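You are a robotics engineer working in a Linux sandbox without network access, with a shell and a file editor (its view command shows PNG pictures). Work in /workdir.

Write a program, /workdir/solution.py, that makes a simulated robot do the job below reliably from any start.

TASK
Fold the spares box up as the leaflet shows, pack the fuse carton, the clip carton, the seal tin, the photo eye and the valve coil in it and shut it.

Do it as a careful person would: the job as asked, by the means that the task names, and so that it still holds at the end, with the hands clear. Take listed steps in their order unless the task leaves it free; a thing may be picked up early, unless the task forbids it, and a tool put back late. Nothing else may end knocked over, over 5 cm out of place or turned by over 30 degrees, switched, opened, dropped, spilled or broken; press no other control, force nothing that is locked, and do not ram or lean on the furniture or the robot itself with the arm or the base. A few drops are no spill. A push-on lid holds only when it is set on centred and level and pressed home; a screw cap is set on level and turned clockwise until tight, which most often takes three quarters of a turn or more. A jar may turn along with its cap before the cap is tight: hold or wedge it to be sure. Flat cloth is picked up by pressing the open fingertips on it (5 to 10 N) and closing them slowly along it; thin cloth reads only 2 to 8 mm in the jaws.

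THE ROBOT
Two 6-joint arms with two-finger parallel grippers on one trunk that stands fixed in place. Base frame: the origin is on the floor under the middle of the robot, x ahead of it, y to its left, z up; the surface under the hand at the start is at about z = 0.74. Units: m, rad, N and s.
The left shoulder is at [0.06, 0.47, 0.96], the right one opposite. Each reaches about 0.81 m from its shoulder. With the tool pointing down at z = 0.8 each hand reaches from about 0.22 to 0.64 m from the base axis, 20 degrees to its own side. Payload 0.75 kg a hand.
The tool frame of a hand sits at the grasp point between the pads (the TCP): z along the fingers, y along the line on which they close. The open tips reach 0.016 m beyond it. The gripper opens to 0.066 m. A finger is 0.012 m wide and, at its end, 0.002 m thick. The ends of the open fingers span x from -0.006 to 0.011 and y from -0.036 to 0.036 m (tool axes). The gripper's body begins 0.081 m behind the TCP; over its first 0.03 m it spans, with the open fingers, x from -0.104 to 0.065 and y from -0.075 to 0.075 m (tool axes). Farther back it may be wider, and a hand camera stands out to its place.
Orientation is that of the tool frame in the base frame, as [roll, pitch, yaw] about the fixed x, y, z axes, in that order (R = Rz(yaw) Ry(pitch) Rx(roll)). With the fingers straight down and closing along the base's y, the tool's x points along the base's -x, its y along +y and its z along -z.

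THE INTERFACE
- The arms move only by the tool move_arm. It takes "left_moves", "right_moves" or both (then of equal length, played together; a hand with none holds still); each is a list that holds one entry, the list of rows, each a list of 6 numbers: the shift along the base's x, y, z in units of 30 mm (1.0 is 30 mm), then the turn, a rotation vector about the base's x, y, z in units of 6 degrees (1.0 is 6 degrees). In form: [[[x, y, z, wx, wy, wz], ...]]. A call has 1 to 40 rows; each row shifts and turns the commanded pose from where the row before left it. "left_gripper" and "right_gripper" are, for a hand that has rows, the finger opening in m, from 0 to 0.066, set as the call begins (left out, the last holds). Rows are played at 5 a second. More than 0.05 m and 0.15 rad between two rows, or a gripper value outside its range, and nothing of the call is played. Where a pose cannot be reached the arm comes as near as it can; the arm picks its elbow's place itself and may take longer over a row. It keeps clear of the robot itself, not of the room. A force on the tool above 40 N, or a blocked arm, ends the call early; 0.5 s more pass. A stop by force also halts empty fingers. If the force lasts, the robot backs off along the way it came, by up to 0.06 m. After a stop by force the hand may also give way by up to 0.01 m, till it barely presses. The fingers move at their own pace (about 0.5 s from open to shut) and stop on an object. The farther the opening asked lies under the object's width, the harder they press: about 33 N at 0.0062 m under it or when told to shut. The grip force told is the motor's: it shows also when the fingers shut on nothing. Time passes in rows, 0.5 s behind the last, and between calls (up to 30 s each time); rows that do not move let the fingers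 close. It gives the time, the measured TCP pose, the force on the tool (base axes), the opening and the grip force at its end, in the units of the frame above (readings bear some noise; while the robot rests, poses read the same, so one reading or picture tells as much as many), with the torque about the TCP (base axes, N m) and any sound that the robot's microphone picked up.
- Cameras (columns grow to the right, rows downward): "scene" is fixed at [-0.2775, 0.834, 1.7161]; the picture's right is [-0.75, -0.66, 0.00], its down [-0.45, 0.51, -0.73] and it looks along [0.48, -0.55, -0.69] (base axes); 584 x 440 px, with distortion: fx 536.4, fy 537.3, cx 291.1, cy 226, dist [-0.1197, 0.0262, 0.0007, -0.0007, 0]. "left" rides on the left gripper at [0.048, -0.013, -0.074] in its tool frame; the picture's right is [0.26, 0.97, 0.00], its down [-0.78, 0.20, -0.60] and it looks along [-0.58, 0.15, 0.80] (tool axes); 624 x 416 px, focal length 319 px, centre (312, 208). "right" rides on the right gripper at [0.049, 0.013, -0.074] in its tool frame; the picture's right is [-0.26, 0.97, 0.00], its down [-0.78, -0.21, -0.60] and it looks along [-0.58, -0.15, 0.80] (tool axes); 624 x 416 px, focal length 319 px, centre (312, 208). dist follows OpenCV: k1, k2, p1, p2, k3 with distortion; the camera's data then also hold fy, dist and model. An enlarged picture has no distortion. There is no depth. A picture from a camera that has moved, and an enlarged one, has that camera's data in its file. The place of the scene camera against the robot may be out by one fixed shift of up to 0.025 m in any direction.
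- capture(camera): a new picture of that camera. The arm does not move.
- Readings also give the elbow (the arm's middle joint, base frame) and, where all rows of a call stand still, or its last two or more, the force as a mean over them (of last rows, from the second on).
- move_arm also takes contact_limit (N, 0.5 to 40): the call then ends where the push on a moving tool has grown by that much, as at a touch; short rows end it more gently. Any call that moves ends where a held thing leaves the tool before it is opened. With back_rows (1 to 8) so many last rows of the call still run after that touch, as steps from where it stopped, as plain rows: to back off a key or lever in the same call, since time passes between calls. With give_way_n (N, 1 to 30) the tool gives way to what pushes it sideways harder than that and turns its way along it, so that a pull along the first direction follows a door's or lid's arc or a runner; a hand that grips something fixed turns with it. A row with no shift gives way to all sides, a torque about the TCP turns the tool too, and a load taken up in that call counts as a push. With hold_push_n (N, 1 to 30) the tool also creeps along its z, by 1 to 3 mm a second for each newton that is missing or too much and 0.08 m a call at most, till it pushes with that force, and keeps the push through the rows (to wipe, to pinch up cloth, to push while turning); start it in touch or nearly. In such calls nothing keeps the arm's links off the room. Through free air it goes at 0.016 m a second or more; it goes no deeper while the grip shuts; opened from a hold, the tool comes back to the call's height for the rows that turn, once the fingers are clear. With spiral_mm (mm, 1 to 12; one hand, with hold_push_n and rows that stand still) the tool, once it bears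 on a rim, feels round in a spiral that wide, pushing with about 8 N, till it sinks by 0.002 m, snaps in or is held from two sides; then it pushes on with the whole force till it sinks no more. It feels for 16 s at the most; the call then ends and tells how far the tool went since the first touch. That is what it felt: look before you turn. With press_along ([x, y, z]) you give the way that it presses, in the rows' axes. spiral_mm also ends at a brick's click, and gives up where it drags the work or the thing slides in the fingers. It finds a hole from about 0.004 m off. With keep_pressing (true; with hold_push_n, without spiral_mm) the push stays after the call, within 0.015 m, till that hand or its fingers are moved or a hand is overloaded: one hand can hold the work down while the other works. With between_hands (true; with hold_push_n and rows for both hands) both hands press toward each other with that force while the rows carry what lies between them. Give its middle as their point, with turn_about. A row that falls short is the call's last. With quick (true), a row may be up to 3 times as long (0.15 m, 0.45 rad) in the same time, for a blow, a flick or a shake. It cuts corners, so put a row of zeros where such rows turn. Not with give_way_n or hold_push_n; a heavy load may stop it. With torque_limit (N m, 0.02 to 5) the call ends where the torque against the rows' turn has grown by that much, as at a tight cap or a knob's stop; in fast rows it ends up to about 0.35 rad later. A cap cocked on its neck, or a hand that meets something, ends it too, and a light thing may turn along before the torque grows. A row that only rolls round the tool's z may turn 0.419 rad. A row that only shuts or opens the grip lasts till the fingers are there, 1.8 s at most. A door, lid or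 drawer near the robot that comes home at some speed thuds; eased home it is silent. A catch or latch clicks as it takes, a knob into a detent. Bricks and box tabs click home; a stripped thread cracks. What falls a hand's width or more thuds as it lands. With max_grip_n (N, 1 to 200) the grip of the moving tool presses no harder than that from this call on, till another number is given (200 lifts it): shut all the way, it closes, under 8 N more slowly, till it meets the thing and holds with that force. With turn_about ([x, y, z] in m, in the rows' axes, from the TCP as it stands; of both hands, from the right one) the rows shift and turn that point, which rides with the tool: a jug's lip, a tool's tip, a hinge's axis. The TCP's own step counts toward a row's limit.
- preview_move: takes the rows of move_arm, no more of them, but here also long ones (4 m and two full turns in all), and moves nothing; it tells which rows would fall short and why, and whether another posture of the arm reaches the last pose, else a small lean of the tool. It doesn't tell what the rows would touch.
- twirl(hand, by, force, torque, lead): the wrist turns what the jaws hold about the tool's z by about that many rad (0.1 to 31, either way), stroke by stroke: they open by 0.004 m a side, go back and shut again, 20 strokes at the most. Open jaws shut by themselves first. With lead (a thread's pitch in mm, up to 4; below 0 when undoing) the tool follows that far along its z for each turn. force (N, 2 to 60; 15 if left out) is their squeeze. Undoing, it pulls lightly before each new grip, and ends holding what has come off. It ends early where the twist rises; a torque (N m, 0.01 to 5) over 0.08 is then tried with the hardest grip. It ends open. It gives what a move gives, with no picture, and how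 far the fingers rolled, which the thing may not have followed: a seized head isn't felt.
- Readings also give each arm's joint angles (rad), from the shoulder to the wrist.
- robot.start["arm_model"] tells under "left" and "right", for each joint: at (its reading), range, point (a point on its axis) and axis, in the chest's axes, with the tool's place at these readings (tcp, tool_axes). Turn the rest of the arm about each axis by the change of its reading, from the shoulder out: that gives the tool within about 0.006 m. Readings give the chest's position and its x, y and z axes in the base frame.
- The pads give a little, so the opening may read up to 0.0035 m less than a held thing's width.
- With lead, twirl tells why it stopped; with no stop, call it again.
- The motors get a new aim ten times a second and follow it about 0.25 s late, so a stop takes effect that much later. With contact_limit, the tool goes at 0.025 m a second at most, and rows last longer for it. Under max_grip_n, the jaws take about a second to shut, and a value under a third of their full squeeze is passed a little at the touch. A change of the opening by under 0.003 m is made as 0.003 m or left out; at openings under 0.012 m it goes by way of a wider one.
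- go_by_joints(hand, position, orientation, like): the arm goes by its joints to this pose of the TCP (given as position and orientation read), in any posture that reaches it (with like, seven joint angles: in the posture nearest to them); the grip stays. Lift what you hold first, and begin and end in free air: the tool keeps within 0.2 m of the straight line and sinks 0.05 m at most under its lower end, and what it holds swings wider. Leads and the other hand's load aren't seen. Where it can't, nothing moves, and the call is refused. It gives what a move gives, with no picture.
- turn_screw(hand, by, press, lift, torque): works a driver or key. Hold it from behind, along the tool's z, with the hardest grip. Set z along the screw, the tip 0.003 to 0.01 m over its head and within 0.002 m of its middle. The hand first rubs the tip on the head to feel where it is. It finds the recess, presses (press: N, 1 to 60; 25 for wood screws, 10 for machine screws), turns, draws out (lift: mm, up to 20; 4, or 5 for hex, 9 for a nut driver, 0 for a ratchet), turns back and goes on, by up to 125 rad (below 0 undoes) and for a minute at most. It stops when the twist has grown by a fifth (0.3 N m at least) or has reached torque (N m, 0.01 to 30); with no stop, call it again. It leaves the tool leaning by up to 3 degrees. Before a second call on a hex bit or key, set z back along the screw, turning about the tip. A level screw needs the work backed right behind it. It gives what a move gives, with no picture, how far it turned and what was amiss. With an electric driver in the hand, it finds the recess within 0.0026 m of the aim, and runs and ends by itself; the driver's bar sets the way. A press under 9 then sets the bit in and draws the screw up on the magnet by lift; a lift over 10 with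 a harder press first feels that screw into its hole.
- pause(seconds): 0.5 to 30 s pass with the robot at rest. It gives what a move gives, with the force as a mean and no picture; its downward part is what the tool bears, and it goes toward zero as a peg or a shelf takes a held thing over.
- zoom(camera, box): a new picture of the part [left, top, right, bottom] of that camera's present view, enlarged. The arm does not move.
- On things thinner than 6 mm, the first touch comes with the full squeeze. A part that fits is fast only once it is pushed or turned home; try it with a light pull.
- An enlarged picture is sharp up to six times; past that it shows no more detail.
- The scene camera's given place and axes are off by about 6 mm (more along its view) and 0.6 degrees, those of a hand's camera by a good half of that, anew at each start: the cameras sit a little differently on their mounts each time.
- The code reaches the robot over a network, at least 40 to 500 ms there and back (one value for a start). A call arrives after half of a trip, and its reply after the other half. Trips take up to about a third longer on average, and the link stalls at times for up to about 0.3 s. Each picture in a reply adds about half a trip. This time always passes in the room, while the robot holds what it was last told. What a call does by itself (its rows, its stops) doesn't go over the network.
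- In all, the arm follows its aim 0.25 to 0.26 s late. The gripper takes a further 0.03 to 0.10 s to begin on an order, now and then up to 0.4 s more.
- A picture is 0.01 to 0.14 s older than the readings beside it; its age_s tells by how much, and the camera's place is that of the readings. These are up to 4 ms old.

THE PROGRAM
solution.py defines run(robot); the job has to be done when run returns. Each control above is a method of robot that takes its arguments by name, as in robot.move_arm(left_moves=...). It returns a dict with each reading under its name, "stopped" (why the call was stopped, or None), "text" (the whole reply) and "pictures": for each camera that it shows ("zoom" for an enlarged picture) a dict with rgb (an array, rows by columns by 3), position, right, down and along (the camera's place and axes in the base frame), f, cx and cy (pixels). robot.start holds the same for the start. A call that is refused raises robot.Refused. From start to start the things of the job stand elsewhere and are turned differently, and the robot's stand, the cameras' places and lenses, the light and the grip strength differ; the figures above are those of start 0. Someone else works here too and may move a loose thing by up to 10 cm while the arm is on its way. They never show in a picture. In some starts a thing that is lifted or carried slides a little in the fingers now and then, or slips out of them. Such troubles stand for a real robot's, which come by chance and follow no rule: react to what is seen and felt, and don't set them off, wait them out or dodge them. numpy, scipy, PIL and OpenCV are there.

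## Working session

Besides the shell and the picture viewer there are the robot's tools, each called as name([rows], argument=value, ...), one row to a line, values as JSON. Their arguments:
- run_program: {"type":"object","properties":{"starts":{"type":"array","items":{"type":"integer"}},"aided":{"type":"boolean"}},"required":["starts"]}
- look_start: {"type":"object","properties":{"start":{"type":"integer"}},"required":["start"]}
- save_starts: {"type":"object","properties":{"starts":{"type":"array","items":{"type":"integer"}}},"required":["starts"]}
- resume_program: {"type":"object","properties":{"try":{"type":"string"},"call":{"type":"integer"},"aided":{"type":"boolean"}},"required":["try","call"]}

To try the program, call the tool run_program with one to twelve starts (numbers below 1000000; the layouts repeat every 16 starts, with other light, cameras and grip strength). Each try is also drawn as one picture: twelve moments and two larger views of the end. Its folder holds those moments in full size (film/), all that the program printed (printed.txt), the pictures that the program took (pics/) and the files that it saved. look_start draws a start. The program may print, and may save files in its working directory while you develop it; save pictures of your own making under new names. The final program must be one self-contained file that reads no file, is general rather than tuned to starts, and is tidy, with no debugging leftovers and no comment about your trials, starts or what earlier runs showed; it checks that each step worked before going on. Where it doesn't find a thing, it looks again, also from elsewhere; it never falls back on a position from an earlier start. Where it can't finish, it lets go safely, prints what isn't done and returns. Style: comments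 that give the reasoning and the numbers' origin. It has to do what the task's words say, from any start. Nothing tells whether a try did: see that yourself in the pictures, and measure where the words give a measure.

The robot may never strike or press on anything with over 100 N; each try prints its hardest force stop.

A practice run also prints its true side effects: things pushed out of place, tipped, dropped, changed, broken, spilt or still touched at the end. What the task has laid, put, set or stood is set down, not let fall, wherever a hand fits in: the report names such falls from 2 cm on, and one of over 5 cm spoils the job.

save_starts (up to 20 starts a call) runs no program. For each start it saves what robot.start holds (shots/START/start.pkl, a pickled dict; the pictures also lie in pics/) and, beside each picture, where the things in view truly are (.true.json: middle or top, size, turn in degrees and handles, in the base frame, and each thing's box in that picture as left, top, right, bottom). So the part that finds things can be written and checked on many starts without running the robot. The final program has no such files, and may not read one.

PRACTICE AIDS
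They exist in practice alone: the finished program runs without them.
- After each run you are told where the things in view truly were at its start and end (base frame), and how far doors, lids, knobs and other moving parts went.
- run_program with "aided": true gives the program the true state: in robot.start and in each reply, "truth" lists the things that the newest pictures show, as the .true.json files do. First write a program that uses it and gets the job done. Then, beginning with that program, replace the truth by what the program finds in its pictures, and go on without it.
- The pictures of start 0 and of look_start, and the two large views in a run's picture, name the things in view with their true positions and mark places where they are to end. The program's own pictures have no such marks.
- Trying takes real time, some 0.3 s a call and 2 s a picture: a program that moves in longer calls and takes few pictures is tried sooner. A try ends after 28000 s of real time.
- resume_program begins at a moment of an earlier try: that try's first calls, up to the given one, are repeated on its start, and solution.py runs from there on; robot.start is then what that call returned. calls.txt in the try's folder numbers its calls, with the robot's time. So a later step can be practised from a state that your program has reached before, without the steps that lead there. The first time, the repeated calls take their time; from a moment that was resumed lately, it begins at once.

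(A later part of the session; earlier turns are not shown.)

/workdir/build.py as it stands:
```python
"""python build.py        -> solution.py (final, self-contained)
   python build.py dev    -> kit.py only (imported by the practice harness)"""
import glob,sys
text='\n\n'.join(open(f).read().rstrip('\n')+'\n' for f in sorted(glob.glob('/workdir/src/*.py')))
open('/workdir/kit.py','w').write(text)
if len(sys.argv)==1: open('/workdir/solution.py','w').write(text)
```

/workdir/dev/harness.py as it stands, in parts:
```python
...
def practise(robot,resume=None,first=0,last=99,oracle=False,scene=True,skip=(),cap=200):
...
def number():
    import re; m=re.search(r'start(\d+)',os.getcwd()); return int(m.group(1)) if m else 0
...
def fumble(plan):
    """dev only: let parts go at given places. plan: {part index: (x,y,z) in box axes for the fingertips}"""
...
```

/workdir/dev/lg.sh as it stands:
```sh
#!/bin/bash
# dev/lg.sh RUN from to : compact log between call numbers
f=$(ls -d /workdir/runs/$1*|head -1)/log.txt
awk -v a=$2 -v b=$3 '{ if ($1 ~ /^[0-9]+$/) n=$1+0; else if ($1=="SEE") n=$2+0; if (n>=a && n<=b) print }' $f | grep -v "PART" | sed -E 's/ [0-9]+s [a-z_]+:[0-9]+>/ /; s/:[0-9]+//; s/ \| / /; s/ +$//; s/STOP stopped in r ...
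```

resume_program(try="078_start55", call=482, aided=true)

```text
start 55: the program ran to its end; ended at 970 s after 49 calls; force stops 0; side effects: kit carton is still touched; picture: runs/083_start55/film.png
truly, at the start (base frame, m): spares box middle [0.433, -0.065, 0.741], turned 9.0 degrees; fuse carton middle [0.679, -0.224, 0.75], turned 23.0 degrees; spares box inside top [0.432, -0.063, 0.743], turned 9.0 degrees; clip carton middle [0.382, 0.374, 0.75], turned -86.0 degrees; seal tin middle [0.428, -0.314, 0.749], turned -85.0 degrees; photo eye middle [0.288, -0.346, 0.75], turned -147.0 degrees; valve coil middle [0.285, 0.306, 0.751], turned 171.0 degrees; spares box left front ear middle [0.328, -0.19, 0.741], turned to -0.0 degrees (shut 90.0, open 0.0); spares box front wall middle [0.45, -0.172, 0.741], turned to -0.0 degrees (shut 90.0, open 0.0); spares box wall top middle [0.455, -0.201, 0.741], turned to -0.0 degrees (shut 90.0, open 0.0); spares box inner wall middle [0.459, -0.23, 0.741], turned to -0.0 degrees (shut 90.0, open 0.0); spares box left side middle [0.311, -0.084, 0.741], turned to 0.0 degrees (shut 90.0, open 0.0); spares box left lid wing middle [0.287, 0.129, 0.741], turned to 0.0 degrees (shut 90.0, open 0.0); spares box left back ear middle [0.294, 0.022, 0.741], turned to 0.0 degrees (shut 90.0, open 0.0); spares box right front ear middle [0.571, -0.151, 0.741], turned to -0.0 degrees (shut 90.0, open 0.0); spares box lid middle [0.399, 0.144, 0.741], turned to 0.0 degrees (shut 90.0, open 0.0)
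truly, at the end (base frame, m): spares box middle [0.378, -0.011, 0.741], turned 0.0 degrees; fuse carton middle [0.679, -0.224, 0.75], turned 23.0 degrees; spares box inside top [0.378, -0.009, 0.743], turned 0.0 degrees; clip carton middle [0.401, 0.431, 0.75], turned -150.0 degrees; seal tin middle [0.4, -0.37, 0.749], turned -99.0 degrees; photo eye middle [0.288, -0.346, 0.75], turned -147.0 degrees; valve coil middle [0.482, 0.429, 0.751], turned -151.0 degrees; spares box back wall middle [0.378, 0.097, 0.742], turned to 0.0 degrees (shut 90.0, open 0.0); spares box right back ear middle [0.446, 0.068, 0.769], turned to 88.2 degrees (shut 90.0, open 0.0); spares box left back ear middle [0.31, 0.067, 0.769], turned to 89.2 degrees (shut 90.0, open 0.0); spares box right side middle [0.475, -0.011, 0.768], turned to 88.8 degrees (shut 90.0, open 0.0); spares box left side middle [0.281, -0.011, 0.768], turned to 88.8 degrees (shut 90.0, open 0.0); spares box inner wall middle [0.378, -0.086, 0.77], turned to 100.0 degrees (shut 90.0, open 0.0); spares box front wall middle [0.378, -0.093, 0.768], turned to 89.6 degrees (shut 90.0, open 0.0); spares box wall top middle [0.378, -0.09, 0.795], turned to 79.0 degrees (shut 90.0, open 0.0); spares box left front ear middle [0.311, -0.09, 0.769], turned to 89.6 degrees (shut 90.0, open 0.0)
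truly, parts that move: spares box left front ear turns from 90 (shut) to 0 (open) degrees: -0 at the start, -33 to 151.2 on the way, 89.6 at the end; spares box front wall turns from 90 (shut) to 0 (open) degrees: -0 at the start, -0.1 to 90.6 on the way, 89.6 at the end; spares box wall top turns from 90 (shut) to 0 (open) degrees: -0 at the start, -0.3 to 98.4 on the way, 79 at the end; spares box inner wall turns from 90 (shut) to 0 (open) degrees: -0 at the start, -0.2 to 110.9 on the way, 100 at the end; spares box left side turns from 90 (shut) to 0 (open) degrees: 0 at the start, 0 to 148 on the way, 88.8 at the end; spares box left lid wing turns from 90 (shut) to 0 (open) degrees: 0 at the start, 0 to 0.1 on the way, 0.1 at the end; spares box left back ear turns from 90 (shut) to 0 (open) degrees: 0 at the start, -32.9 to 151.4 on the way, 89.2 at the end; spares box right front ear turns from 90 (shut) to 0 (open) degrees: -0 at the start, -27 to 152.2 on the way, 89.6 at the end
real 113 s calls 8:48 total 530
```

```bash
cd /workdir && dev/lg.sh 083_start55 483 531 170
```

```text
483 travel r [0,-111,77,-1,-149,33] e3.8 w58/0 F[-3,-2,3]
484 roll_front r [1,-108,78,1,-145,34] e1.0 w58/0 F[-3,-2,2]
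485 arc r [1,-45,69,0,-91,34] e2.2 w58/0 F[1,-1,-3] fw=78 wt=66 iw=21
486 roll_through r [1,-43,66,1,-88,41] e2.7 w52/0 F[-5,-4,1] fw=83 wt=65 iw=20
487 roll_through r [0,-39,53,1,-85,39] e2.4 w48/1 F[-4,-7,2] fw=87 wt=75 iw=24 ffe=90
488 roll_through r [1,-40,40,1,-83,38] e2.8 w43/1 F[-4,-6,3] fw=91 wt=85 iw=28 nfe=94 fs=89 ffe=94
489 roll_through r [2,-45,33,1,-83,35] e5.0 w37/1 F[-4,-6,5] fw=90 wt=93 iw=35 nfe=93 fs=90 ffe=93 B=(372,-14,741,-2,0)
490 roll_through r [1,-55,21,1,-84,24] e1.2 w29/4 F[3,4,2] wt=97 iw=53 nfe=92 ffe=92  STOP 3 (right hand): the held thing left the tool; the comma
491 roll_through l [2,49,4] e2.3 w0/20 F[-1,0,5] nfe=91 ffe=91
492 roll_through l [2,49,3] e3.0 w0/20 F[2,-2,14]
493 roll_through r [1,-54,21,1,-83,24] e1.1 w29/4 F[1,1,-5]
494 roll_through r [2,-59,26,2,-81,30] e8.9 w23/10 F[-1,-2,-1] iw=61 bw=2 nfe=90 ffe=90 B=(374,-13,744,-1,2)  STOP 2 (right hand): the held thing left the tool; the comma
495 roll_through l [4,49,5] e4.3 w0/20 F[0,1,6]
496 roll_through l [3,49,4] e3.9 w0/20 F[-3,4,19]
497 roll_through r [3,-59,26,3,-81,30] e8.9 w23/9 F[-5,-7,-2]
498 lock_tabs r [3,-61,27,3,-81,29] e1.1 w20/20 F[5,5,-4] wt=92 iw=68 bw=1 B=(374,-13,743,-1,1)
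499 lock_tabs r [3,-64,26,3,-82,27] e2.9 w18/19 F[4,4,-4] fw=89 wt=86 iw=79 fs=89
500 lock_tabs r [3,-66,26,3,-81,26] e1.8 w16/27 F[4,4,-4] wt=80 iw=87 bw=0 B=(374,-13,742,-1,0)
501 lock_tabs r [3,-68,25,3,-81,24] e2.4 w13/24 F[5,6,-4] wt=74 iw=97 fs=88 B=(374,-13,741,-1,0)
502 lock_tabs r [3,-71,25,3,-81,25] e0.7 w10/16 F[5,5,-2] fw=90 wt=70 iw=107
503 lock_tabs r [3,-72,25,3,-81,24] e1.3 w10/15 F[5,5,-3] iw=108
504 lock_tabs r [3,-71,25,3,-81,25] e2.7 w10/15 F[-7,-8,1] iw=109
505 lock_tabs r [4,-71,25,4,-81,26] e6.0 w10/15 F[-7,-10,7] wt=69 iw=110 B=(375,-13,741,-1,0)
506 lock_tabs r [3,-71,25,3,-81,25] e8.6 w10/16 F[-10,-12,10]
507 lock_tabs r [4,-71,23,4,-82,25] e10.5 w10/18 F[-10,-14,14] nfe=91 ffe=91
508 relax r [4,-71,24,4,-81,25] e0.7 w10/17 F[-2,-4,-1]
509 roll_through r [3,-52,27,3,-82,31] e6.4 w30/1 F[-4,-8,2] wt=70 iw=109 nfe=90 ffe=90 B=(375,-12,741,-1,0)
510 roll_through r [-1,-45,25,-1,-82,27] e3.7 w37/1 F[6,7,-2] iw=108
511 roll_through r [0,-40,40,0,-83,37] e2.0 w43/0 F[5,6,-2]
512 roll_through r [0,-41,50,0,-87,37] e0.7 w48/0 F[4,6,-3] B=(376,-13,741,-1,0)
513 roll_through r [0,-44,62,0,-89,37] e1.6 w52/0 F[5,5,-2]
514 roll_through r [-2,-38,53,-2,-84,39] e3.9 w48/0 F[-5,-4,2]
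515 roll_through r [0,-41,39,0,-84,37] e1.2 w43/0 F[-4,-5,1]
516 roll_through r [0,-46,29,-1,-83,32] e1.4 w37/0 F[-4,-6,1]
517 roll_through r [1,-54,23,1,-83,26] e1.5 w29/0 F[-1,-2,2]
518 roll_through r [2,-63,19,2,-83,22] e2.0 w20/2 F[-5,-8,4] wt=74 iw=92 nfe=91 ffe=91
519 lock_tabs r [3,-72,20,3,-81,22] e2.5 w9/26 F[2,2,-1] wt=69 iw=111 nfe=90 ffe=90 B=(377,-12,741,0,0)
520 lock_tabs r [4,-71,20,4,-81,21] e2.8 w10/16 F[4,3,1]
521 lock_tabs r [4,-72,19,4,-82,21] e3.5 w11/17 F[-7,-11,6] wt=75 iw=105
522 lock_tabs r [4,-72,19,4,-84,22] e6.1 w13/16 F[-8,-13,10] wt=77 iw=103 fs=89
523 lock_tabs r [5,-71,18,5,-85,22] e8.7 w15/16 F[-12,-16,14] wt=79 iw=101
524 lock_tabs r [6,-70,17,6,-86,22] e11.3 w17/16 F[-11,-18,17] B=(378,-11,741,0,0) click, click
525 relax r [6,-70,17,6,-86,22] e0.0 w17/17 F[-3,-6,1]
526 roll_front r [6,-64,15,6,-92,25] e0.0 w30/0 F[-1,-1,0] iw=100
527 travel r [10,-146,98,7,-175,108] e3.2 w30/0 F[6,6,-1] ns=89
528 travel r [-26,-162,225,40,-159,218] e6.3 w66/0 F[-4,-5,-2]
  SEE 530 ok [376.8 -11.3   0.2] err [-1.  -0.1  0.1] front wall 90(90) wall top 94(79) inner wall 94(100) near front ear 85(90)
CKPT 9 call 530
```

```bash
cd /workdir && python build.py dev && cat > solution.py <<'F'
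import sys; sys.path.insert(0,'/workdir')
from dev.harness import *
PLANS={61:{0:(-96,0,62)},62:{1:(0,-80,62)},63:{2:(0,200,30),4:(-20,20,40)},64:{3:(92,230,52)},65:{4:(-30,20,35)},66:{0:(0,110,30),3:(30,-20,40)},
       67:{1:(70,78,62)},68:{2:(0,287,52)},69:{3:(-120,-30,30)},70:{4:(125,0,30)},71:{1:(0,0,60),2:(-92,200,52)},72:{4:(96,-20,62)}}
def run(robot):
    fumble(dict(PLANS.get(number(),{})))
    practise(robot,scene=False,cap=320)
F
grep -n "^PARTS" -A8 src/e_sight.py
```

```text
302:PARTS = [Part('fuse carton', (56, 36, 20), RED, (0, -1)),
303-         Part('clip carton', (60, 40, 20), BLUE, (32, 1)),
304-         Part('seal tin', (47, 47, 18), GREEN, (-32, 1)),
305-         Part('photo eye', (44, 30, 20), ORANGE, (48, -1)),
306-         Part('valve coil', (36, 30, 21), None, (-48, -1))]
307-# How a part lies. The pose's origin is in the middle of its underside, with x along it.
308-Lie = namedtuple('Lie', 'pose size propped', defaults=[False])
309-# A patch in a view: how far its outline reaches in each direction, where it is, a pixel's size there.
310-Blob = namedtuple('Blob', 'view outline middle pixel')
```

run_program(starts=[61,62,63,64,65,66,67,68,69,70,71,72], aided=true)

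```text
start 61: the program ran to its end; ended at 1879 s after 886 calls; force stops 0; side effects: none; picture: runs/084_start61/film.png
truly, at the start (base frame, m): spares box middle [0.462, -0.147, 0.741], turned 5.0 degrees; fuse carton middle [0.612, -0.528, 0.75], turned 93.0 degrees; spares box inside top [0.462, -0.145, 0.743], turned 5.0 degrees; clip carton middle [0.483, 0.384, 0.75], turned 167.0 degrees; seal tin middle [0.393, -0.496, 0.749], turned 144.0 degrees; photo eye middle [0.585, -0.427, 0.75], turned 141.0 degrees; valve coil middle [0.579, 0.172, 0.751], turned 131.0 degrees; spares box left front ear middle [0.349, -0.264, 0.741], turned to -0.0 degrees (shut 90.0, open 0.0); spares box inner wall middle [0.476, -0.314, 0.741], turned to -0.0 degrees (shut 90.0, open 0.0); spares box wall top middle [0.474, -0.284, 0.741], turned to -0.0 degrees (shut 90.0, open 0.0); spares box front wall middle [0.471, -0.255, 0.741], turned to -0.0 degrees (shut 90.0, open 0.0); spares box left side middle [0.339, -0.157, 0.741], turned to 0.0 degrees (shut 90.0, open 0.0); spares box left lid wing middle [0.331, 0.057, 0.741], turned to 0.0 degrees (shut 90.0, open 0.0); spares box right front ear middle [0.594, -0.243, 0.741], turned to -0.0 degrees (shut 90.0, open 0.0); spares box left back ear middle [0.33, -0.05, 0.741], turned to 0.0 degrees (shut 90.0, open 0.0); spares box lid middle [0.444, 0.064, 0.741], turned to 0.0 degrees (shut 90.0, open 0.0)
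truly, at the end (base frame, m): spares box middle [0.375, -0.006, 0.741], turned 1.0 degrees; spares box wall top middle [0.377, -0.085, 0.794], turned to 91.9 degrees (shut 90.0, open 0.0); spares box front wall middle [0.377, -0.088, 0.768], turned to 89.5 degrees (shut 90.0, open 0.0); spares box inner wall middle [0.377, -0.081, 0.768], turned to 87.3 degrees (shut 90.0, open 0.0); spares box back wall middle [0.374, 0.077, 0.768], turned to 87.7 degrees (shut 90.0, open 0.0); spares box right front ear middle [0.444, -0.083, 0.768], turned to 89.6 degrees (shut 90.0, open 0.0); spares box right back ear middle [0.441, 0.074, 0.768], turned to 89.5 degrees (shut 90.0, open 0.0)
truly, parts that move: spares box left front ear turns from 90 (shut) to 0 (open) degrees: -0 at the start, -40.7 to 152.7 on the way, 89.6 at the end; spares box inner wall turns from 90 (shut) to 0 (open) degrees: -0 at the start, -0.1 to 110.4 on the way, 87.3 at the end; spares box wall top turns from 90 (shut) to 0 (open) degrees: -0 at the start, -0.5 to 98.3 on the way, 91.9 at the end; spares box front wall turns from 90 (shut) to 0 (open) degrees: -0 at the start, -0.1 to 90.8 on the way, 89.5 at the end; spares box left side turns from 90 (shut) to 0 (open) degrees: 0 at the start, 0 to 149.9 on the way, 89.5 at the end; spares box left lid wing turns from 90 (shut) to 0 (open) degrees: 0 at the start, 0 to 158.2 on the way, 90.3 at the end; spares box right front ear turns from 90 (shut) to 0 (open) degrees: -0 at the start, -27 to 152.2 on the way, 89.6 at the end; spares box left back ear turns from 90 (shut) to 0 (open) degrees: 0 at the start, -40.6 to 152.8 on the way, 89.6 at the end
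real 2267 s calls 0:60 1:105 2:60 3:44 4:27 5:19 6:27 7:18 8:125 9:49 10:55 11:44 12:17 13:56 14:28 15:26 16:26 17:39 18:44 19:7 total 876

start 62: the program ran to its end; ended at 1880 s after 995 calls; force stops 0; side effects: none; picture: runs/084_start62/film.png
truly, at the start (base frame, m): spares box middle [0.397, 0.041, 0.741], turned 33.0 degrees; fuse carton middle [0.39, -0.23, 0.75], turned -70.0 degrees; spares box inside top [0.396, 0.043, 0.743], turned 33.0 degrees; clip carton middle [0.27, 0.437, 0.75], turned -74.0 degrees; seal tin middle [0.545, -0.378, 0.749], turned 40.0 degrees; photo eye middle [0.261, -0.261, 0.75], turned 47.0 degrees; valve coil middle [0.43, 0.508, 0.751], turned -180.0 degrees; spares box back wall middle [0.338, 0.132, 0.741], turned to -0.0 degrees (shut 90.0, open 0.0); spares box lid middle [0.282, 0.219, 0.741], turned to -0.0 degrees (shut 90.0, open 0.0); spares box right back ear middle [0.442, 0.198, 0.741], turned to 0.0 degrees (shut 90.0, open 0.0); spares box right lid wing middle [0.375, 0.282, 0.741], turned to 0.0 degrees (shut 90.0, open 0.0); spares box left side middle [0.293, -0.026, 0.741], turned to 0.0 degrees (shut 90.0, open 0.0); spares box left back ear middle [0.235, 0.065, 0.741], turned to 0.0 degrees (shut 90.0, open 0.0); spares box left lid wing middle [0.186, 0.16, 0.741], turned to 0.0 degrees (shut 90.0, open 0.0); spares box left front ear middle [0.352, -0.116, 0.741], turned to -0.0 degrees (shut 90.0, open 0.0); spares box lid flap middle [0.229, 0.301, 0.741], turned to 0.0 degrees (shut 90.0, open 0.0)
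truly, at the end (base frame, m): spares box middle [0.374, -0.013, 0.741], turned 1.0 degrees; spares box wall top middle [0.376, -0.092, 0.795], turned to 85.2 degrees (shut 90.0, open 0.0); spares box left front ear middle [0.308, -0.093, 0.768], turned to 89.6 degrees (shut 90.0, open 0.0); spares box front wall middle [0.376, -0.095, 0.768], turned to 89.5 degrees (shut 90.0, open 0.0); spares box inner wall middle [0.376, -0.088, 0.769], turned to 94.0 degrees (shut 90.0, open 0.0); spares box back wall middle [0.372, 0.069, 0.768], turned to 88.8 degrees (shut 90.0, open 0.0); spares box left back ear middle [0.304, 0.063, 0.768], turned to 89.5 degrees (shut 90.0, open 0.0)
truly, parts that move: spares box back wall turns from 90 (shut) to 0 (open) degrees: -0 at the start, -0.3 to 90.5 on the way, 88.8 at the end; spares box lid turns from 90 (shut) to 0 (open) degrees: -0 at the start, -1 to 93.1 on the way, 93.1 at the end; spares box right back ear turns from 90 (shut) to 0 (open) degrees: 0 at the start, -28 to 154.1 on the way, 89.5 at the end; spares box right lid wing turns from 90 (shut) to 0 (open) degrees: 0 at the start, 0 to 166 on the way, 97.7 at the end; spares box left side turns from 90 (shut) to 0 (open) degrees: 0 at the start, 0 to 147.8 on the way, 89.5 at the end; spares box left back ear turns from 90 (shut) to 0 (open) degrees: 0 at the start, -31.8 to 151.9 on the way, 89.5 at the end; spares box left lid wing turns from 90 (shut) to 0 (open) degrees: 0 at the start, 0 to 159.9 on the way, 90.6 at the end; spares box left front ear turns from 90 (shut) to 0 (open) degrees: -0 at the start, -31.8 to 152.2 on the way, 89.6 at the end
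real 2372 s calls 0:61 1:78 2:186 3:42 4:29 5:21 6:28 7:20 8:130 9:45 10:72 11:44 12:15 13:30 14:56 15:24 16:26 17:28 18:42 19:8 total 985

start 63: the program ran to its end; ended at 1631 s after 859 calls; force stops 0; side effects: none; picture: runs/084_start63/film.png
truly, at the start (base frame, m): spares box middle [0.374, -0.047, 0.741], turned -3.0 degrees; fuse carton middle [0.33, -0.281, 0.75], turned -2.0 degrees; spares box inside top [0.374, -0.046, 0.743], turned -3.0 degrees; clip carton middle [0.584, 0.428, 0.75], turned 102.0 degrees; seal tin middle [0.427, -0.426, 0.749], turned -4.0 degrees; photo eye middle [0.539, -0.321, 0.75], turned -76.0 degrees; valve coil middle [0.288, 0.282, 0.751], turned -108.0 degrees; spares box wall top middle [0.368, -0.185, 0.741], turned to -0.0 degrees (shut 90.0, open 0.0); spares box inner wall middle [0.367, -0.215, 0.741], turned to -0.0 degrees (shut 90.0, open 0.0); spares box front wall middle [0.369, -0.156, 0.741], turned to -0.0 degrees (shut 90.0, open 0.0); spares box left back ear middle [0.257, 0.066, 0.741], turned to 0.0 degrees (shut 90.0, open 0.0); spares box left front ear middle [0.246, -0.149, 0.741], turned to -0.0 degrees (shut 90.0, open 0.0); spares box right front ear middle [0.492, -0.161, 0.741], turned to -0.0 degrees (shut 90.0, open 0.0); spares box back wall middle [0.379, 0.061, 0.741], turned to -0.0 degrees (shut 90.0, open 0.0); spares box left side middle [0.251, -0.042, 0.741], turned to 0.0 degrees (shut 90.0, open 0.0); spares box left lid wing middle [0.272, 0.172, 0.741], turned to 0.0 degrees (shut 90.0, open 0.0)
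truly, at the end (base frame, m): spares box middle [0.374, -0.011, 0.741], turned -1.0 degrees; spares box wall top middle [0.373, -0.09, 0.795], turned to 90.2 degrees (shut 90.0, open 0.0); spares box front wall middle [0.373, -0.093, 0.768], turned to 89.5 degrees (shut 90.0, open 0.0); spares box back wall middle [0.374, 0.071, 0.768], turned to 88.6 degrees (shut 90.0, open 0.0); spares box left back ear middle [0.307, 0.068, 0.768], turned to 89.6 degrees (shut 90.0, open 0.0); spares box inner wall middle [0.373, -0.086, 0.768], turned to 89.1 degrees (shut 90.0, open 0.0); spares box lid flap middle [0.373, -0.082, 0.767], turned to 86.5 degrees (shut 90.0, open 0.0)
truly, parts that move: spares box wall top turns from 90 (shut) to 0 (open) degrees: -0 at the start, -0.5 to 98.5 on the way, 90.2 at the end; spares box inner wall turns from 90 (shut) to 0 (open) degrees: -0 at the start, -0.1 to 110.1 on the way, 89.1 at the end; spares box front wall turns from 90 (shut) to 0 (open) degrees: -0 at the start, -0.1 to 90.7 on the way, 89.5 at the end; spares box left back ear turns from 90 (shut) to 0 (open) degrees: 0 at the start, -67.4 to 152 on the way, 89.6 at the end; spares box left front ear turns from 90 (shut) to 0 (open) degrees: -0 at the start, -67.4 to 151.5 on the way, 89.6 at the end; spares box right front ear turns from 90 (shut) to 0 (open) degrees: -0 at the start, -26.2 to 152.5 on the way, 89.6 at the end; spares box back wall turns from 90 (shut) to 0 (open) degrees: -0 at the start, -1.2 to 90.5 on the way, 88.6 at the end; spares box left side turns from 90 (shut) to 0 (open) degrees: 0 at the start, 0 to 157.6 on the way, 90.3 at the end
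real 2004 s calls 0:61 1:85 2:50 3:55 4:29 5:19 6:25 7:17 8:86 9:46 10:51 11:42 12:35 13:29 14:31 15:58 16:26 17:53 18:43 19:8 total 849

start 64: the program ran to its end; ended at 2169 s after 1010 calls; force stops 2, the hardest at 44 N; side effects: none; picture: runs/084_start64/film.png
truly, at the start (base frame, m): spares box middle [0.369, 0.076, 0.741], turned -27.0 degrees; fuse carton middle [0.448, -0.277, 0.75], turned 168.0 degrees; spares box inside top [0.37, 0.077, 0.743], turned -27.0 degrees; clip carton middle [0.494, 0.445, 0.75], turned -136.0 degrees; seal tin middle [0.476, -0.349, 0.749], turned 14.0 degrees; photo eye middle [0.54, -0.206, 0.75], turned -29.0 degrees; valve coil middle [0.296, 0.437, 0.751], turned -29.0 degrees; spares box inner wall middle [0.292, -0.073, 0.741], turned to -0.0 degrees (shut 90.0, open 0.0); spares box wall top middle [0.306, -0.047, 0.741], turned to -0.0 degrees (shut 90.0, open 0.0); spares box front wall middle [0.319, -0.02, 0.741], turned to -0.0 degrees (shut 90.0, open 0.0); spares box right front ear middle [0.429, -0.076, 0.741], turned to -0.0 degrees (shut 90.0, open 0.0); spares box left side middle [0.259, 0.132, 0.741], turned to 0.0 degrees (shut 90.0, open 0.0); spares box left back ear middle [0.308, 0.228, 0.741], turned to 0.0 degrees (shut 90.0, open 0.0); spares box back wall middle [0.418, 0.172, 0.741], turned to -0.0 degrees (shut 90.0, open 0.0); spares box right side middle [0.478, 0.02, 0.741], turned to 0.0 degrees (shut 90.0, open 0.0); spares box left front ear middle [0.21, 0.036, 0.741], turned to -0.0 degrees (shut 90.0, open 0.0)
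truly, at the end (base frame, m): spares box middle [0.38, -0.013, 0.741], turned -2.0 degrees; spares box wall top middle [0.377, -0.092, 0.795], turned to 89.6 degrees (shut 90.0, open 0.0); spares box front wall middle [0.377, -0.095, 0.768], turned to 89.5 degrees (shut 90.0, open 0.0); spares box inner wall middle [0.377, -0.088, 0.768], turned to 89.7 degrees (shut 90.0, open 0.0); spares box lid flap middle [0.377, -0.084, 0.768], turned to 85.8 degrees (shut 90.0, open 0.0); spares box left back ear middle [0.316, 0.068, 0.768], turned to 89.5 degrees (shut 90.0, open 0.0); spares box back wall middle [0.384, 0.069, 0.768], turned to 87.8 degrees (shut 90.0, open 0.0); spares box lid middle [0.381, -0.006, 0.792], turned to 94.0 degrees (shut 90.0, open 0.0)
truly, parts that move: spares box inner wall turns from 90 (shut) to 0 (open) degrees: -0 at the start, -0.1 to 109.5 on the way, 89.7 at the end; spares box wall top turns from 90 (shut) to 0 (open) degrees: -0 at the start, -0.6 to 98.4 on the way, 89.6 at the end; spares box front wall turns from 90 (shut) to 0 (open) degrees: -0 at the start, -0.1 to 90.6 on the way, 89.5 at the end; spares box right front ear turns from 90 (shut) to 0 (open) degrees: -0 at the start, -28 to 152.6 on the way, 89.6 at the end; spares box left side turns from 90 (shut) to 0 (open) degrees: 0 at the start, 0 to 150.8 on the way, 89.6 at the end; spares box left back ear turns from 90 (shut) to 0 (open) degrees: 0 at the start, -44.3 to 151.9 on the way, 89.5 at the end; spares box back wall turns from 90 (shut) to 0 (open) degrees: -0 at the start, -0.6 to 90.5 on the way, 87.8 at the end; spares box right side turns from 90 (shut) to 0 (open) degrees: 0 at the start, 0 to 147 on the way, 89.2 at the end
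real 2475 s calls 0:61 1:58 2:71 3:55 4:25 5:18 6:31 7:16 8:97 9:46 10:40 11:39 12:18 13:26 14:29 15:26 16:265 17:30 18:39 19:10 total 1000

start 65: the program ran to its end; ended at 1865 s after 920 calls; force stops 0; side effects: none; picture: runs/084_start65/film.png
truly, at the start (base frame, m): spares box middle [0.402, 0.022, 0.741], turned -9.0 degrees; fuse carton middle [0.576, -0.222, 0.75], turned 39.0 degrees; spares box inside top [0.402, 0.024, 0.743], turned -9.0 degrees; clip carton middle [0.417, 0.423, 0.75], turned -179.0 degrees; seal tin middle [0.424, -0.301, 0.749], turned 16.0 degrees; photo eye middle [0.284, -0.235, 0.75], turned -31.0 degrees; valve coil middle [0.559, 0.389, 0.751], turned 42.0 degrees; spares box inner wall middle [0.377, -0.144, 0.741], turned to -0.0 degrees (shut 90.0, open 0.0); spares box left lid wing middle [0.323, 0.251, 0.741], turned to 0.0 degrees (shut 90.0, open 0.0); spares box wall top middle [0.381, -0.115, 0.741], turned to -0.0 degrees (shut 90.0, open 0.0); spares box lid middle [0.434, 0.231, 0.741], turned to 0.0 degrees (shut 90.0, open 0.0); spares box back wall middle [0.419, 0.129, 0.741], turned to -0.0 degrees (shut 90.0, open 0.0); spares box left back ear middle [0.297, 0.147, 0.741], turned to 0.0 degrees (shut 90.0, open 0.0); spares box front wall middle [0.386, -0.085, 0.741], turned to -0.0 degrees (shut 90.0, open 0.0); spares box left front ear middle [0.264, -0.066, 0.741], turned to -0.0 degrees (shut 90.0, open 0.0); spares box lid flap middle [0.449, 0.328, 0.741], turned to 0.0 degrees (shut 90.0, open 0.0)
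truly, at the end (base frame, m): spares box middle [0.372, -0.007, 0.741], turned 0.0 degrees; spares box wall top middle [0.373, -0.085, 0.795], turned to 79.9 degrees (shut 90.0, open 0.0); spares box front wall middle [0.373, -0.088, 0.768], turned to 89.6 degrees (shut 90.0, open 0.0); spares box inner wall middle [0.373, -0.081, 0.77], turned to 99.2 degrees (shut 90.0, open 0.0); spares box back wall middle [0.371, 0.076, 0.768], turned to 87.7 degrees (shut 90.0, open 0.0); spares box left back ear middle [0.304, 0.071, 0.768], turned to 89.5 degrees (shut 90.0, open 0.0); spares box lid flap middle [0.373, -0.077, 0.769], turned to 86.3 degrees (shut 90.0, open 0.0)
truly, parts that move: spares box inner wall turns from 90 (shut) to 0 (open) degrees: -0 at the start, -0 to 109.4 on the way, 99.2 at the end; spares box left lid wing turns from 90 (shut) to 0 (open) degrees: 0 at the start, 0 to 158.9 on the way, 90.8 at the end; spares box wall top turns from 90 (shut) to 0 (open) degrees: -0 at the start, -0 to 97.7 on the way, 79.9 at the end; spares box lid turns from 90 (shut) to 0 (open) degrees: 0 at the start, -0.9 to 93.5 on the way, 93.5 at the end; spares box back wall turns from 90 (shut) to 0 (open) degrees: -0 at the start, -0.6 to 90.5 on the way, 87.7 at the end; spares box left back ear turns from 90 (shut) to 0 (open) degrees: 0 at the start, -52.6 to 152.5 on the way, 89.5 at the end; spares box front wall turns from 90 (shut) to 0 (open) degrees: -0 at the start, -0.1 to 90.7 on the way, 89.6 at the end; spares box left front ear turns from 90 (shut) to 0 (open) degrees: -0 at the start, -52.6 to 151.5 on the way, 89.6 at the end
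real 2194 s calls 0:60 1:114 2:53 3:60 4:28 5:21 6:30 7:21 8:125 9:48 10:43 11:39 12:18 13:26 14:30 15:27 16:29 17:88 18:41 19:9 total 910

start 66: the program ran to its end; ended at 2019 s after 879 calls; force stops 0; side effects: none; picture: runs/084_start66/film.png
truly, at the start (base frame, m): spares box middle [0.397, -0.009, 0.741], turned 2.0 degrees; fuse carton middle [0.383, -0.287, 0.75], turned -97.0 degrees; spares box inside top [0.397, -0.008, 0.743], turned 2.0 degrees; clip carton middle [0.562, 0.375, 0.75], turned 79.0 degrees; seal tin middle [0.538, -0.311, 0.749], turned -177.0 degrees; photo eye middle [0.584, -0.224, 0.75], turned 178.0 degrees; valve coil middle [0.451, 0.382, 0.751], turned 46.0 degrees; spares box lid middle [0.388, 0.202, 0.741], turned to 0.0 degrees (shut 90.0, open 0.0); spares box back wall middle [0.393, 0.099, 0.741], turned to -0.0 degrees (shut 90.0, open 0.0); spares box left lid wing middle [0.276, 0.2, 0.741], turned to 0.0 degrees (shut 90.0, open 0.0); spares box inner wall middle [0.404, -0.177, 0.741], turned to -0.0 degrees (shut 90.0, open 0.0); spares box right lid wing middle [0.5, 0.21, 0.741], turned to 0.0 degrees (shut 90.0, open 0.0); spares box wall top middle [0.403, -0.147, 0.741], turned to -0.0 degrees (shut 90.0, open 0.0); spares box left back ear middle [0.27, 0.093, 0.741], turned to 0.0 degrees (shut 90.0, open 0.0); spares box right back ear middle [0.515, 0.103, 0.741], turned to 0.0 degrees (shut 90.0, open 0.0); spares box front wall middle [0.402, -0.117, 0.741], turned to -0.0 degrees (shut 90.0, open 0.0)
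truly, at the end (base frame, m): spares box middle [0.379, -0.008, 0.741], turned 2.0 degrees; spares box wall top middle [0.382, -0.086, 0.795], turned to 80.7 degrees (shut 90.0, open 0.0); spares box left front ear middle [0.314, -0.088, 0.768], turned to 89.6 degrees (shut 90.0, open 0.0); spares box front wall middle [0.382, -0.089, 0.768], turned to 89.5 degrees (shut 90.0, open 0.0); spares box inner wall middle [0.382, -0.082, 0.77], turned to 98.4 degrees (shut 90.0, open 0.0); spares box back wall middle [0.377, 0.074, 0.768], turned to 88.7 degrees (shut 90.0, open 0.0); spares box left back ear middle [0.31, 0.069, 0.768], turned to 89.5 degrees (shut 90.0, open 0.0); spares box lid flap middle [0.382, -0.078, 0.767], turned to 86.9 degrees (shut 90.0, open 0.0)
truly, parts that move: spares box lid turns from 90 (shut) to 0 (open) degrees: 0 at the start, -0.8 to 93.1 on the way, 93.1 at the end; spares box back wall turns from 90 (shut) to 0 (open) degrees: -0 at the start, -1.1 to 90.5 on the way, 88.7 at the end; spares box left lid wing turns from 90 (shut) to 0 (open) degrees: 0 at the start, 0 to 158.9 on the way, 90.4 at the end; spares box inner wall turns from 90 (shut) to 0 (open) degrees: -0 at the start, -0.1 to 110 on the way, 98.4 at the end; spares box right lid wing turns from 90 (shut) to 0 (open) degrees: 0 at the start, 0 to 160.9 on the way, 94.8 at the end; spares box wall top turns from 90 (shut) to 0 (open) degrees: -0 at the start, -0 to 97.8 on the way, 80.7 at the end; spares box left back ear turns from 90 (shut) to 0 (open) degrees: 0 at the start, -32.7 to 152.1 on the way, 89.5 at the end; spares box right back ear turns from 90 (shut) to 0 (open) degrees: 0 at the start, -28.7 to 152.4 on the way, 89.5 at the end
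real 2418 s calls 0:60 1:86 2:52 3:41 4:28 5:19 6:27 7:18 8:142 9:44 10:46 11:36 12:29 13:56 14:29 15:27 16:54 17:26 18:42 19:7 total 869

start 67: the program ran to its end; ended at 1934 s after 984 calls; force stops 3, the hardest at 57 N; side effects: none; picture: runs/084_start67/film.png
truly, at the start (base frame, m): spares box middle [0.371, 0.032, 0.741], turned -3.0 degrees; fuse carton middle [0.254, -0.302, 0.75], turned 14.0 degrees; spares box inside top [0.371, 0.034, 0.743], turned -3.0 degrees; clip carton middle [0.547, 0.413, 0.75], turned -56.0 degrees; seal tin middle [0.543, -0.212, 0.749], turned 110.0 degrees; photo eye middle [0.42, -0.261, 0.75], turned -46.0 degrees; valve coil middle [0.414, 0.388, 0.751], turned -31.0 degrees; spares box back wall middle [0.377, 0.14, 0.741], turned to -0.0 degrees (shut 90.0, open 0.0); spares box left back ear middle [0.254, 0.146, 0.741], turned to 0.0 degrees (shut 90.0, open 0.0); spares box left side middle [0.248, 0.039, 0.741], turned to 0.0 degrees (shut 90.0, open 0.0); spares box lid middle [0.383, 0.243, 0.741], turned to 0.0 degrees (shut 90.0, open 0.0); spares box left lid wing middle [0.27, 0.253, 0.741], turned to 0.0 degrees (shut 90.0, open 0.0); spares box inner wall middle [0.362, -0.135, 0.741], turned to -0.0 degrees (shut 90.0, open 0.0); spares box wall top middle [0.364, -0.106, 0.741], turned to -0.0 degrees (shut 90.0, open 0.0); spares box front wall middle [0.365, -0.076, 0.741], turned to -0.0 degrees (shut 90.0, open 0.0); spares box right back ear middle [0.5, 0.133, 0.741], turned to 0.0 degrees (shut 90.0, open 0.0)
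truly, at the end (base frame, m): spares box middle [0.316, 0.205, 0.746], turned 0.0 degrees; fuse carton middle [0.234, 0.253, 0.762], turned -95.0 degrees; spares box inside top [0.316, 0.207, 0.748], turned 0.0 degrees; clip carton middle [0.263, 0.233, 0.755], turned 86.0 degrees; seal tin middle [0.404, -0.465, 0.749], turned 140.0 degrees; photo eye middle [0.491, -0.373, 0.75], turned -46.0 degrees; spares box lid flap middle [0.314, 0.494, 0.794], turned to 73.8 degrees (shut 90.0, open 0.0); spares box right lid wing middle [0.403, 0.416, 0.786], turned to 100.1 degrees (shut 90.0, open 0.0); spares box lid middle [0.315, 0.415, 0.762], turned to 2.6 degrees (shut 90.0, open 0.0); spares box left lid wing middle [0.223, 0.416, 0.778], turned to 91.3 degrees (shut 90.0, open 0.0); spares box right back ear middle [0.381, 0.284, 0.775], turned to 88.2 degrees (shut 90.0, open 0.0); spares box back wall middle [0.316, 0.313, 0.749], turned to 5.4 degrees (shut 90.0, open 0.0); spares box left back ear middle [0.248, 0.286, 0.769], turned to 84.3 degrees (shut 90.0, open 0.0); spares box right side middle [0.41, 0.205, 0.778], turned to 91.4 degrees (shut 90.0, open 0.0); spares box left side middle [0.219, 0.205, 0.768], turned to 91.4 degrees (shut 90.0, open 0.0); spares box wall top middle [0.313, 0.127, 0.8], turned to 79.3 degrees (shut 90.0, open 0.0)
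truly, parts that move: spares box back wall turns from 90 (shut) to 0 (open) degrees: -0 at the start, -4.2 to 14.5 on the way, 5.4 at the end; spares box left back ear turns from 90 (shut) to 0 (open) degrees: 0 at the start, -53.4 to 151.6 on the way, 84.3 at the end; spares box left side turns from 90 (shut) to 0 (open) degrees: 0 at the start, 0 to 153.3 on the way, 91.4 at the end; spares box lid turns from 90 (shut) to 0 (open) degrees: 0 at the start, 0 to 3.6 on the way, 2.6 at the end; spares box left lid wing turns from 90 (shut) to 0 (open) degrees: 0 at the start, 0 to 154.5 on the way, 91.3 at the end; spares box inner wall turns from 90 (shut) to 0 (open) degrees: -0 at the start, -0 to 110.6 on the way, 99.8 at the end; spares box wall top turns from 90 (shut) to 0 (open) degrees: -0 at the start, -0.2 to 97.5 on the way, 79.3 at the end; spares box front wall turns from 90 (shut) to 0 (open) degrees: -0 at the start, -0.1 to 90.7 on the way, 89.6 at the end
CRASH 14 pack the clip carton (arm)
          ~~~~~~~~~^^^^^
  File "/workdir/kit.py", line 1196, in view
    view = View(self.photograph(arm), arm, self.tints.get(arm))
                ~~~~~~~~~~~~~~~^^^^^
  File "/workdir/kit.py", line 507, in photograph
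    self.pause(0.5)  # the arm follows late, and a picture is older than its readings
    ~~~~~~~~~~^^^^^
  File "/workdir/kit.py", line 504, in pause
    self.note(self.robot.pause(seconds=seconds))
              ~~~~~~~~~~~~~~~~^^^^^^^^^^^^^^^^^
  File "/workdir/dev/harness.py", line 12, in g
    if S['n']>S.get('cap',1e9): S['cap']=1e9; raise RuntimeError('call cap')
                                              ^^^^^^^^^^^^^^^^^^^^^^^^^^^^^^
RuntimeError: call cap

real 2321 s calls 0:61 1:110 2:54 3:45 4:29 5:18 6:27 7:22 8:116 9:47 10:47 11:41 12:16 13:26 total 980

start 68: the program ran to its end; ended at 2547 s after 1182 calls; force stops 0; side effects: none; picture: runs/084_start68/film.png
truly, at the start (base frame, m): spares box middle [0.411, 0.049, 0.741], turned -155.0 degrees; fuse carton middle [0.3, -0.329, 0.75], turned -172.0 degrees; spares box inside top [0.412, 0.048, 0.743], turned -155.0 degrees; clip carton middle [0.599, 0.202, 0.75], turned -163.0 degrees; seal tin middle [0.333, -0.481, 0.749], turned 68.0 degrees; photo eye middle [0.373, -0.324, 0.75], turned 76.0 degrees; valve coil middle [0.391, 0.302, 0.751], turned -29.0 degrees; spares box right side middle [0.299, -0.002, 0.741], turned to 0.0 degrees (shut 90.0, open 0.0); spares box front wall middle [0.366, 0.148, 0.741], turned to -0.0 degrees (shut 90.0, open 0.0); spares box right front ear middle [0.254, 0.095, 0.741], turned to -0.0 degrees (shut 90.0, open 0.0); spares box wall top middle [0.353, 0.175, 0.741], turned to -0.0 degrees (shut 90.0, open 0.0); spares box inner wall middle [0.341, 0.201, 0.741], turned to -0.0 degrees (shut 90.0, open 0.0); spares box back wall middle [0.457, -0.049, 0.741], turned to -0.0 degrees (shut 90.0, open 0.0); spares box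 right back ear middle [0.345, -0.1, 0.741], turned to 0.0 degrees (shut 90.0, open 0.0); spares box left side middle [0.523, 0.101, 0.741], turned to 0.0 degrees (shut 90.0, open 0.0); spares box left front ear middle [0.478, 0.199, 0.741], turned to -0.0 degrees (shut 90.0, open 0.0)
truly, at the end (base frame, m): spares box middle [0.452, -0.006, 0.741], turned 161.0 degrees; fuse carton middle [0.431, -0.042, 0.753], turned 75.0 degrees; spares box inside top [0.452, -0.007, 0.743], turned 161.0 degrees; clip carton middle [0.479, 0.014, 0.753], turned 75.0 degrees; seal tin middle [0.43, 0.031, 0.752], turned -73.0 degrees; photo eye middle [0.488, -0.055, 0.753], turned 71.0 degrees; valve coil middle [0.406, 0.374, 0.751], turned 27.0 degrees; spares box lid flap middle [0.359, -0.284, 0.763], turned to 75.1 degrees (shut 90.0, open 0.0); spares box right lid wing middle [0.299, -0.18, 0.762], turned to 95.5 degrees (shut 90.0, open 0.0); spares box left lid wing middle [0.468, -0.237, 0.762], turned to 99.8 degrees (shut 90.0, open 0.0); spares box lid middle [0.385, -0.206, 0.742], turned to -0.0 degrees (shut 90.0, open 0.0); spares box right front ear middle [0.413, 0.09, 0.769], turned to 89.6 degrees (shut 90.0, open 0.0); spares box back wall middle [0.418, -0.108, 0.742], turned to 0.0 degrees (shut 90.0, open 0.0); spares box right back ear middle [0.363, -0.058, 0.769], turned to 89.9 degrees (shut 90.0, open 0.0); spares box left back ear middle [0.492, -0.101, 0.769], turned to 90.1 degrees (shut 90.0, open 0.0); spares box wall top middle [0.477, 0.069, 0.795], turned to 79.4 degrees (shut 90.0, open 0.0)
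truly, parts that move: spares box right side turns from 90 (shut) to 0 (open) degrees: 0 at the start, 0 to 148.4 on the way, 88.7 at the end; spares box front wall turns from 90 (shut) to 0 (open) degrees: -0 at the start, -0.1 to 90.6 on the way, 89.6 at the end; spares box right front ear turns from 90 (shut) to 0 (open) degrees: -0 at the start, -34.5 to 152.6 on the way, 89.6 at the end; spares box wall top turns from 90 (shut) to 0 (open) degrees: -0 at the start, -0.1 to 97.2 on the way, 79.4 at the end; spares box inner wall turns from 90 (shut) to 0 (open) degrees: -0 at the start, -0.1 to 109.8 on the way, 99.7 at the end; spares box back wall turns from 90 (shut) to 0 (open) degrees: -0 at the start, -1.4 to 1.3 on the way, 0 at the end; spares box right back ear turns from 90 (shut) to 0 (open) degrees: 0 at the start, -34.4 to 151.8 on the way, 89.9 at the end; spares box left side turns from 90 (shut) to 0 (open) degrees: 0 at the start, 0 to 146.7 on the way, 88.7 at the end
FAILED 17 pack the valve coil the valve coil was not between the fingers
real 2683 s calls 0:60 1:120 2:70 3:41 4:32 5:21 6:49 7:20 8:100 9:47 10:60 11:43 12:15 13:28 14:30 15:218 16:26 total 1177

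start 69: the program ran to its end; ended at 1761 s after 912 calls; force stops 1, the hardest at 40 N; side effects: none; picture: runs/084_start69/film.png
truly, at the start (base frame, m): spares box middle [0.407, 0.008, 0.741], turned -8.0 degrees; fuse carton middle [0.41, -0.337, 0.75], turned -142.0 degrees; spares box inside top [0.407, 0.01, 0.743], turned -8.0 degrees; clip carton middle [0.362, 0.38, 0.75], turned 63.0 degrees; seal tin middle [0.274, -0.244, 0.749], turned 174.0 degrees; photo eye middle [0.494, -0.239, 0.75], turned 113.0 degrees; valve coil middle [0.474, 0.422, 0.751], turned 74.0 degrees; spares box wall top middle [0.388, -0.129, 0.741], turned to -0.0 degrees (shut 90.0, open 0.0); spares box front wall middle [0.392, -0.099, 0.741], turned to -0.0 degrees (shut 90.0, open 0.0); spares box inner wall middle [0.384, -0.158, 0.741], turned to -0.0 degrees (shut 90.0, open 0.0); spares box left front ear middle [0.271, -0.082, 0.741], turned to -0.0 degrees (shut 90.0, open 0.0); spares box lid middle [0.435, 0.217, 0.741], turned to 0.0 degrees (shut 90.0, open 0.0); spares box left lid wing middle [0.324, 0.236, 0.741], turned to 0.0 degrees (shut 90.0, open 0.0); spares box back wall middle [0.421, 0.115, 0.741], turned to -0.0 degrees (shut 90.0, open 0.0); spares box left back ear middle [0.3, 0.131, 0.741], turned to 0.0 degrees (shut 90.0, open 0.0); spares box left side middle [0.285, 0.024, 0.741], turned to 0.0 degrees (shut 90.0, open 0.0)
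truly, at the end (base frame, m): spares box middle [0.381, -0.001, 0.741], turned 2.0 degrees; spares box wall top middle [0.384, -0.079, 0.794], turned to 92.6 degrees (shut 90.0, open 0.0); spares box front wall middle [0.384, -0.083, 0.768], turned to 89.5 degrees (shut 90.0, open 0.0); spares box back wall middle [0.378, 0.082, 0.768], turned to 87.8 degrees (shut 90.0, open 0.0); spares box inner wall middle [0.383, -0.075, 0.768], turned to 86.6 degrees (shut 90.0, open 0.0); spares box lid flap middle [0.383, -0.071, 0.768], turned to 85.8 degrees (shut 90.0, open 0.0)
truly, parts that move: spares box wall top turns from 90 (shut) to 0 (open) degrees: -0 at the start, -0.4 to 98.3 on the way, 92.6 at the end; spares box front wall turns from 90 (shut) to 0 (open) degrees: -0 at the start, -0.1 to 90.6 on the way, 89.5 at the end; spares box inner wall turns from 90 (shut) to 0 (open) degrees: -0 at the start, -0.1 to 111.1 on the way, 86.6 at the end; spares box left front ear turns from 90 (shut) to 0 (open) degrees: -0 at the start, -36.6 to 152.1 on the way, 89.6 at the end; spares box lid turns from 90 (shut) to 0 (open) degrees: 0 at the start, -0.7 to 93.9 on the way, 93.9 at the end; spares box left lid wing turns from 90 (shut) to 0 (open) degrees: 0 at the start, 0 to 159.9 on the way, 90.4 at the end; spares box back wall turns from 90 (shut) to 0 (open) degrees: -0 at the start, -0.9 to 90.5 on the way, 87.8 at the end; spares box left back ear turns from 90 (shut) to 0 (open) degrees: 0 at the start, -36.5 to 152 on the way, 90 at the end
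real 2121 s calls 0:60 1:113 2:56 3:60 4:26 5:22 6:28 7:16 8:114 9:47 10:50 11:42 12:17 13:27 14:27 15:26 16:98 17:25 18:41 19:7 total 902

start 70: the program ran to its end; ended at 1973 s after 856 calls; force stops 0; side effects: none; picture: runs/084_start70/film.png
truly, at the start (base frame, m): spares box middle [0.365, -0.115, 0.741], turned 5.0 degrees; fuse carton middle [0.4, -0.461, 0.75], turned -78.0 degrees; spares box inside top [0.365, -0.114, 0.743], turned 5.0 degrees; clip carton middle [0.567, 0.248, 0.75], turned -36.0 degrees; seal tin middle [0.503, -0.483, 0.749], turned -149.0 degrees; photo eye middle [0.551, -0.218, 0.75], turned -134.0 degrees; valve coil middle [0.404, 0.331, 0.751], turned 119.0 degrees; spares box inner wall middle [0.381, -0.282, 0.741], turned to -0.0 degrees (shut 90.0, open 0.0); spares box wall top middle [0.379, -0.253, 0.741], turned to -0.0 degrees (shut 90.0, open 0.0); spares box front wall middle [0.376, -0.223, 0.741], turned to -0.0 degrees (shut 90.0, open 0.0); spares box right front ear middle [0.498, -0.211, 0.741], turned to -0.0 degrees (shut 90.0, open 0.0); spares box left lid wing middle [0.233, 0.088, 0.741], turned to 0.0 degrees (shut 90.0, open 0.0); spares box lid middle [0.346, 0.095, 0.741], turned to 0.0 degrees (shut 90.0, open 0.0); spares box left back ear middle [0.233, -0.02, 0.741], turned to 0.0 degrees (shut 90.0, open 0.0); spares box back wall middle [0.355, -0.008, 0.741], turned to -0.0 degrees (shut 90.0, open 0.0); spares box lid flap middle [0.336, 0.193, 0.741], turned to 0.0 degrees (shut 90.0, open 0.0)
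truly, at the end (base frame, m): spares box middle [0.349, -0.011, 0.741], turned 0.0 degrees; spares box wall top middle [0.349, -0.09, 0.795], turned to 79.8 degrees (shut 90.0, open 0.0); spares box front wall middle [0.349, -0.093, 0.768], turned to 89.6 degrees (shut 90.0, open 0.0); spares box inner wall middle [0.349, -0.086, 0.77], turned to 99.3 degrees (shut 90.0, open 0.0); spares box lid flap middle [0.349, -0.081, 0.767], turned to 85.5 degrees (shut 90.0, open 0.0); spares box back wall middle [0.349, 0.071, 0.768], turned to 87.8 degrees (shut 90.0, open 0.0)
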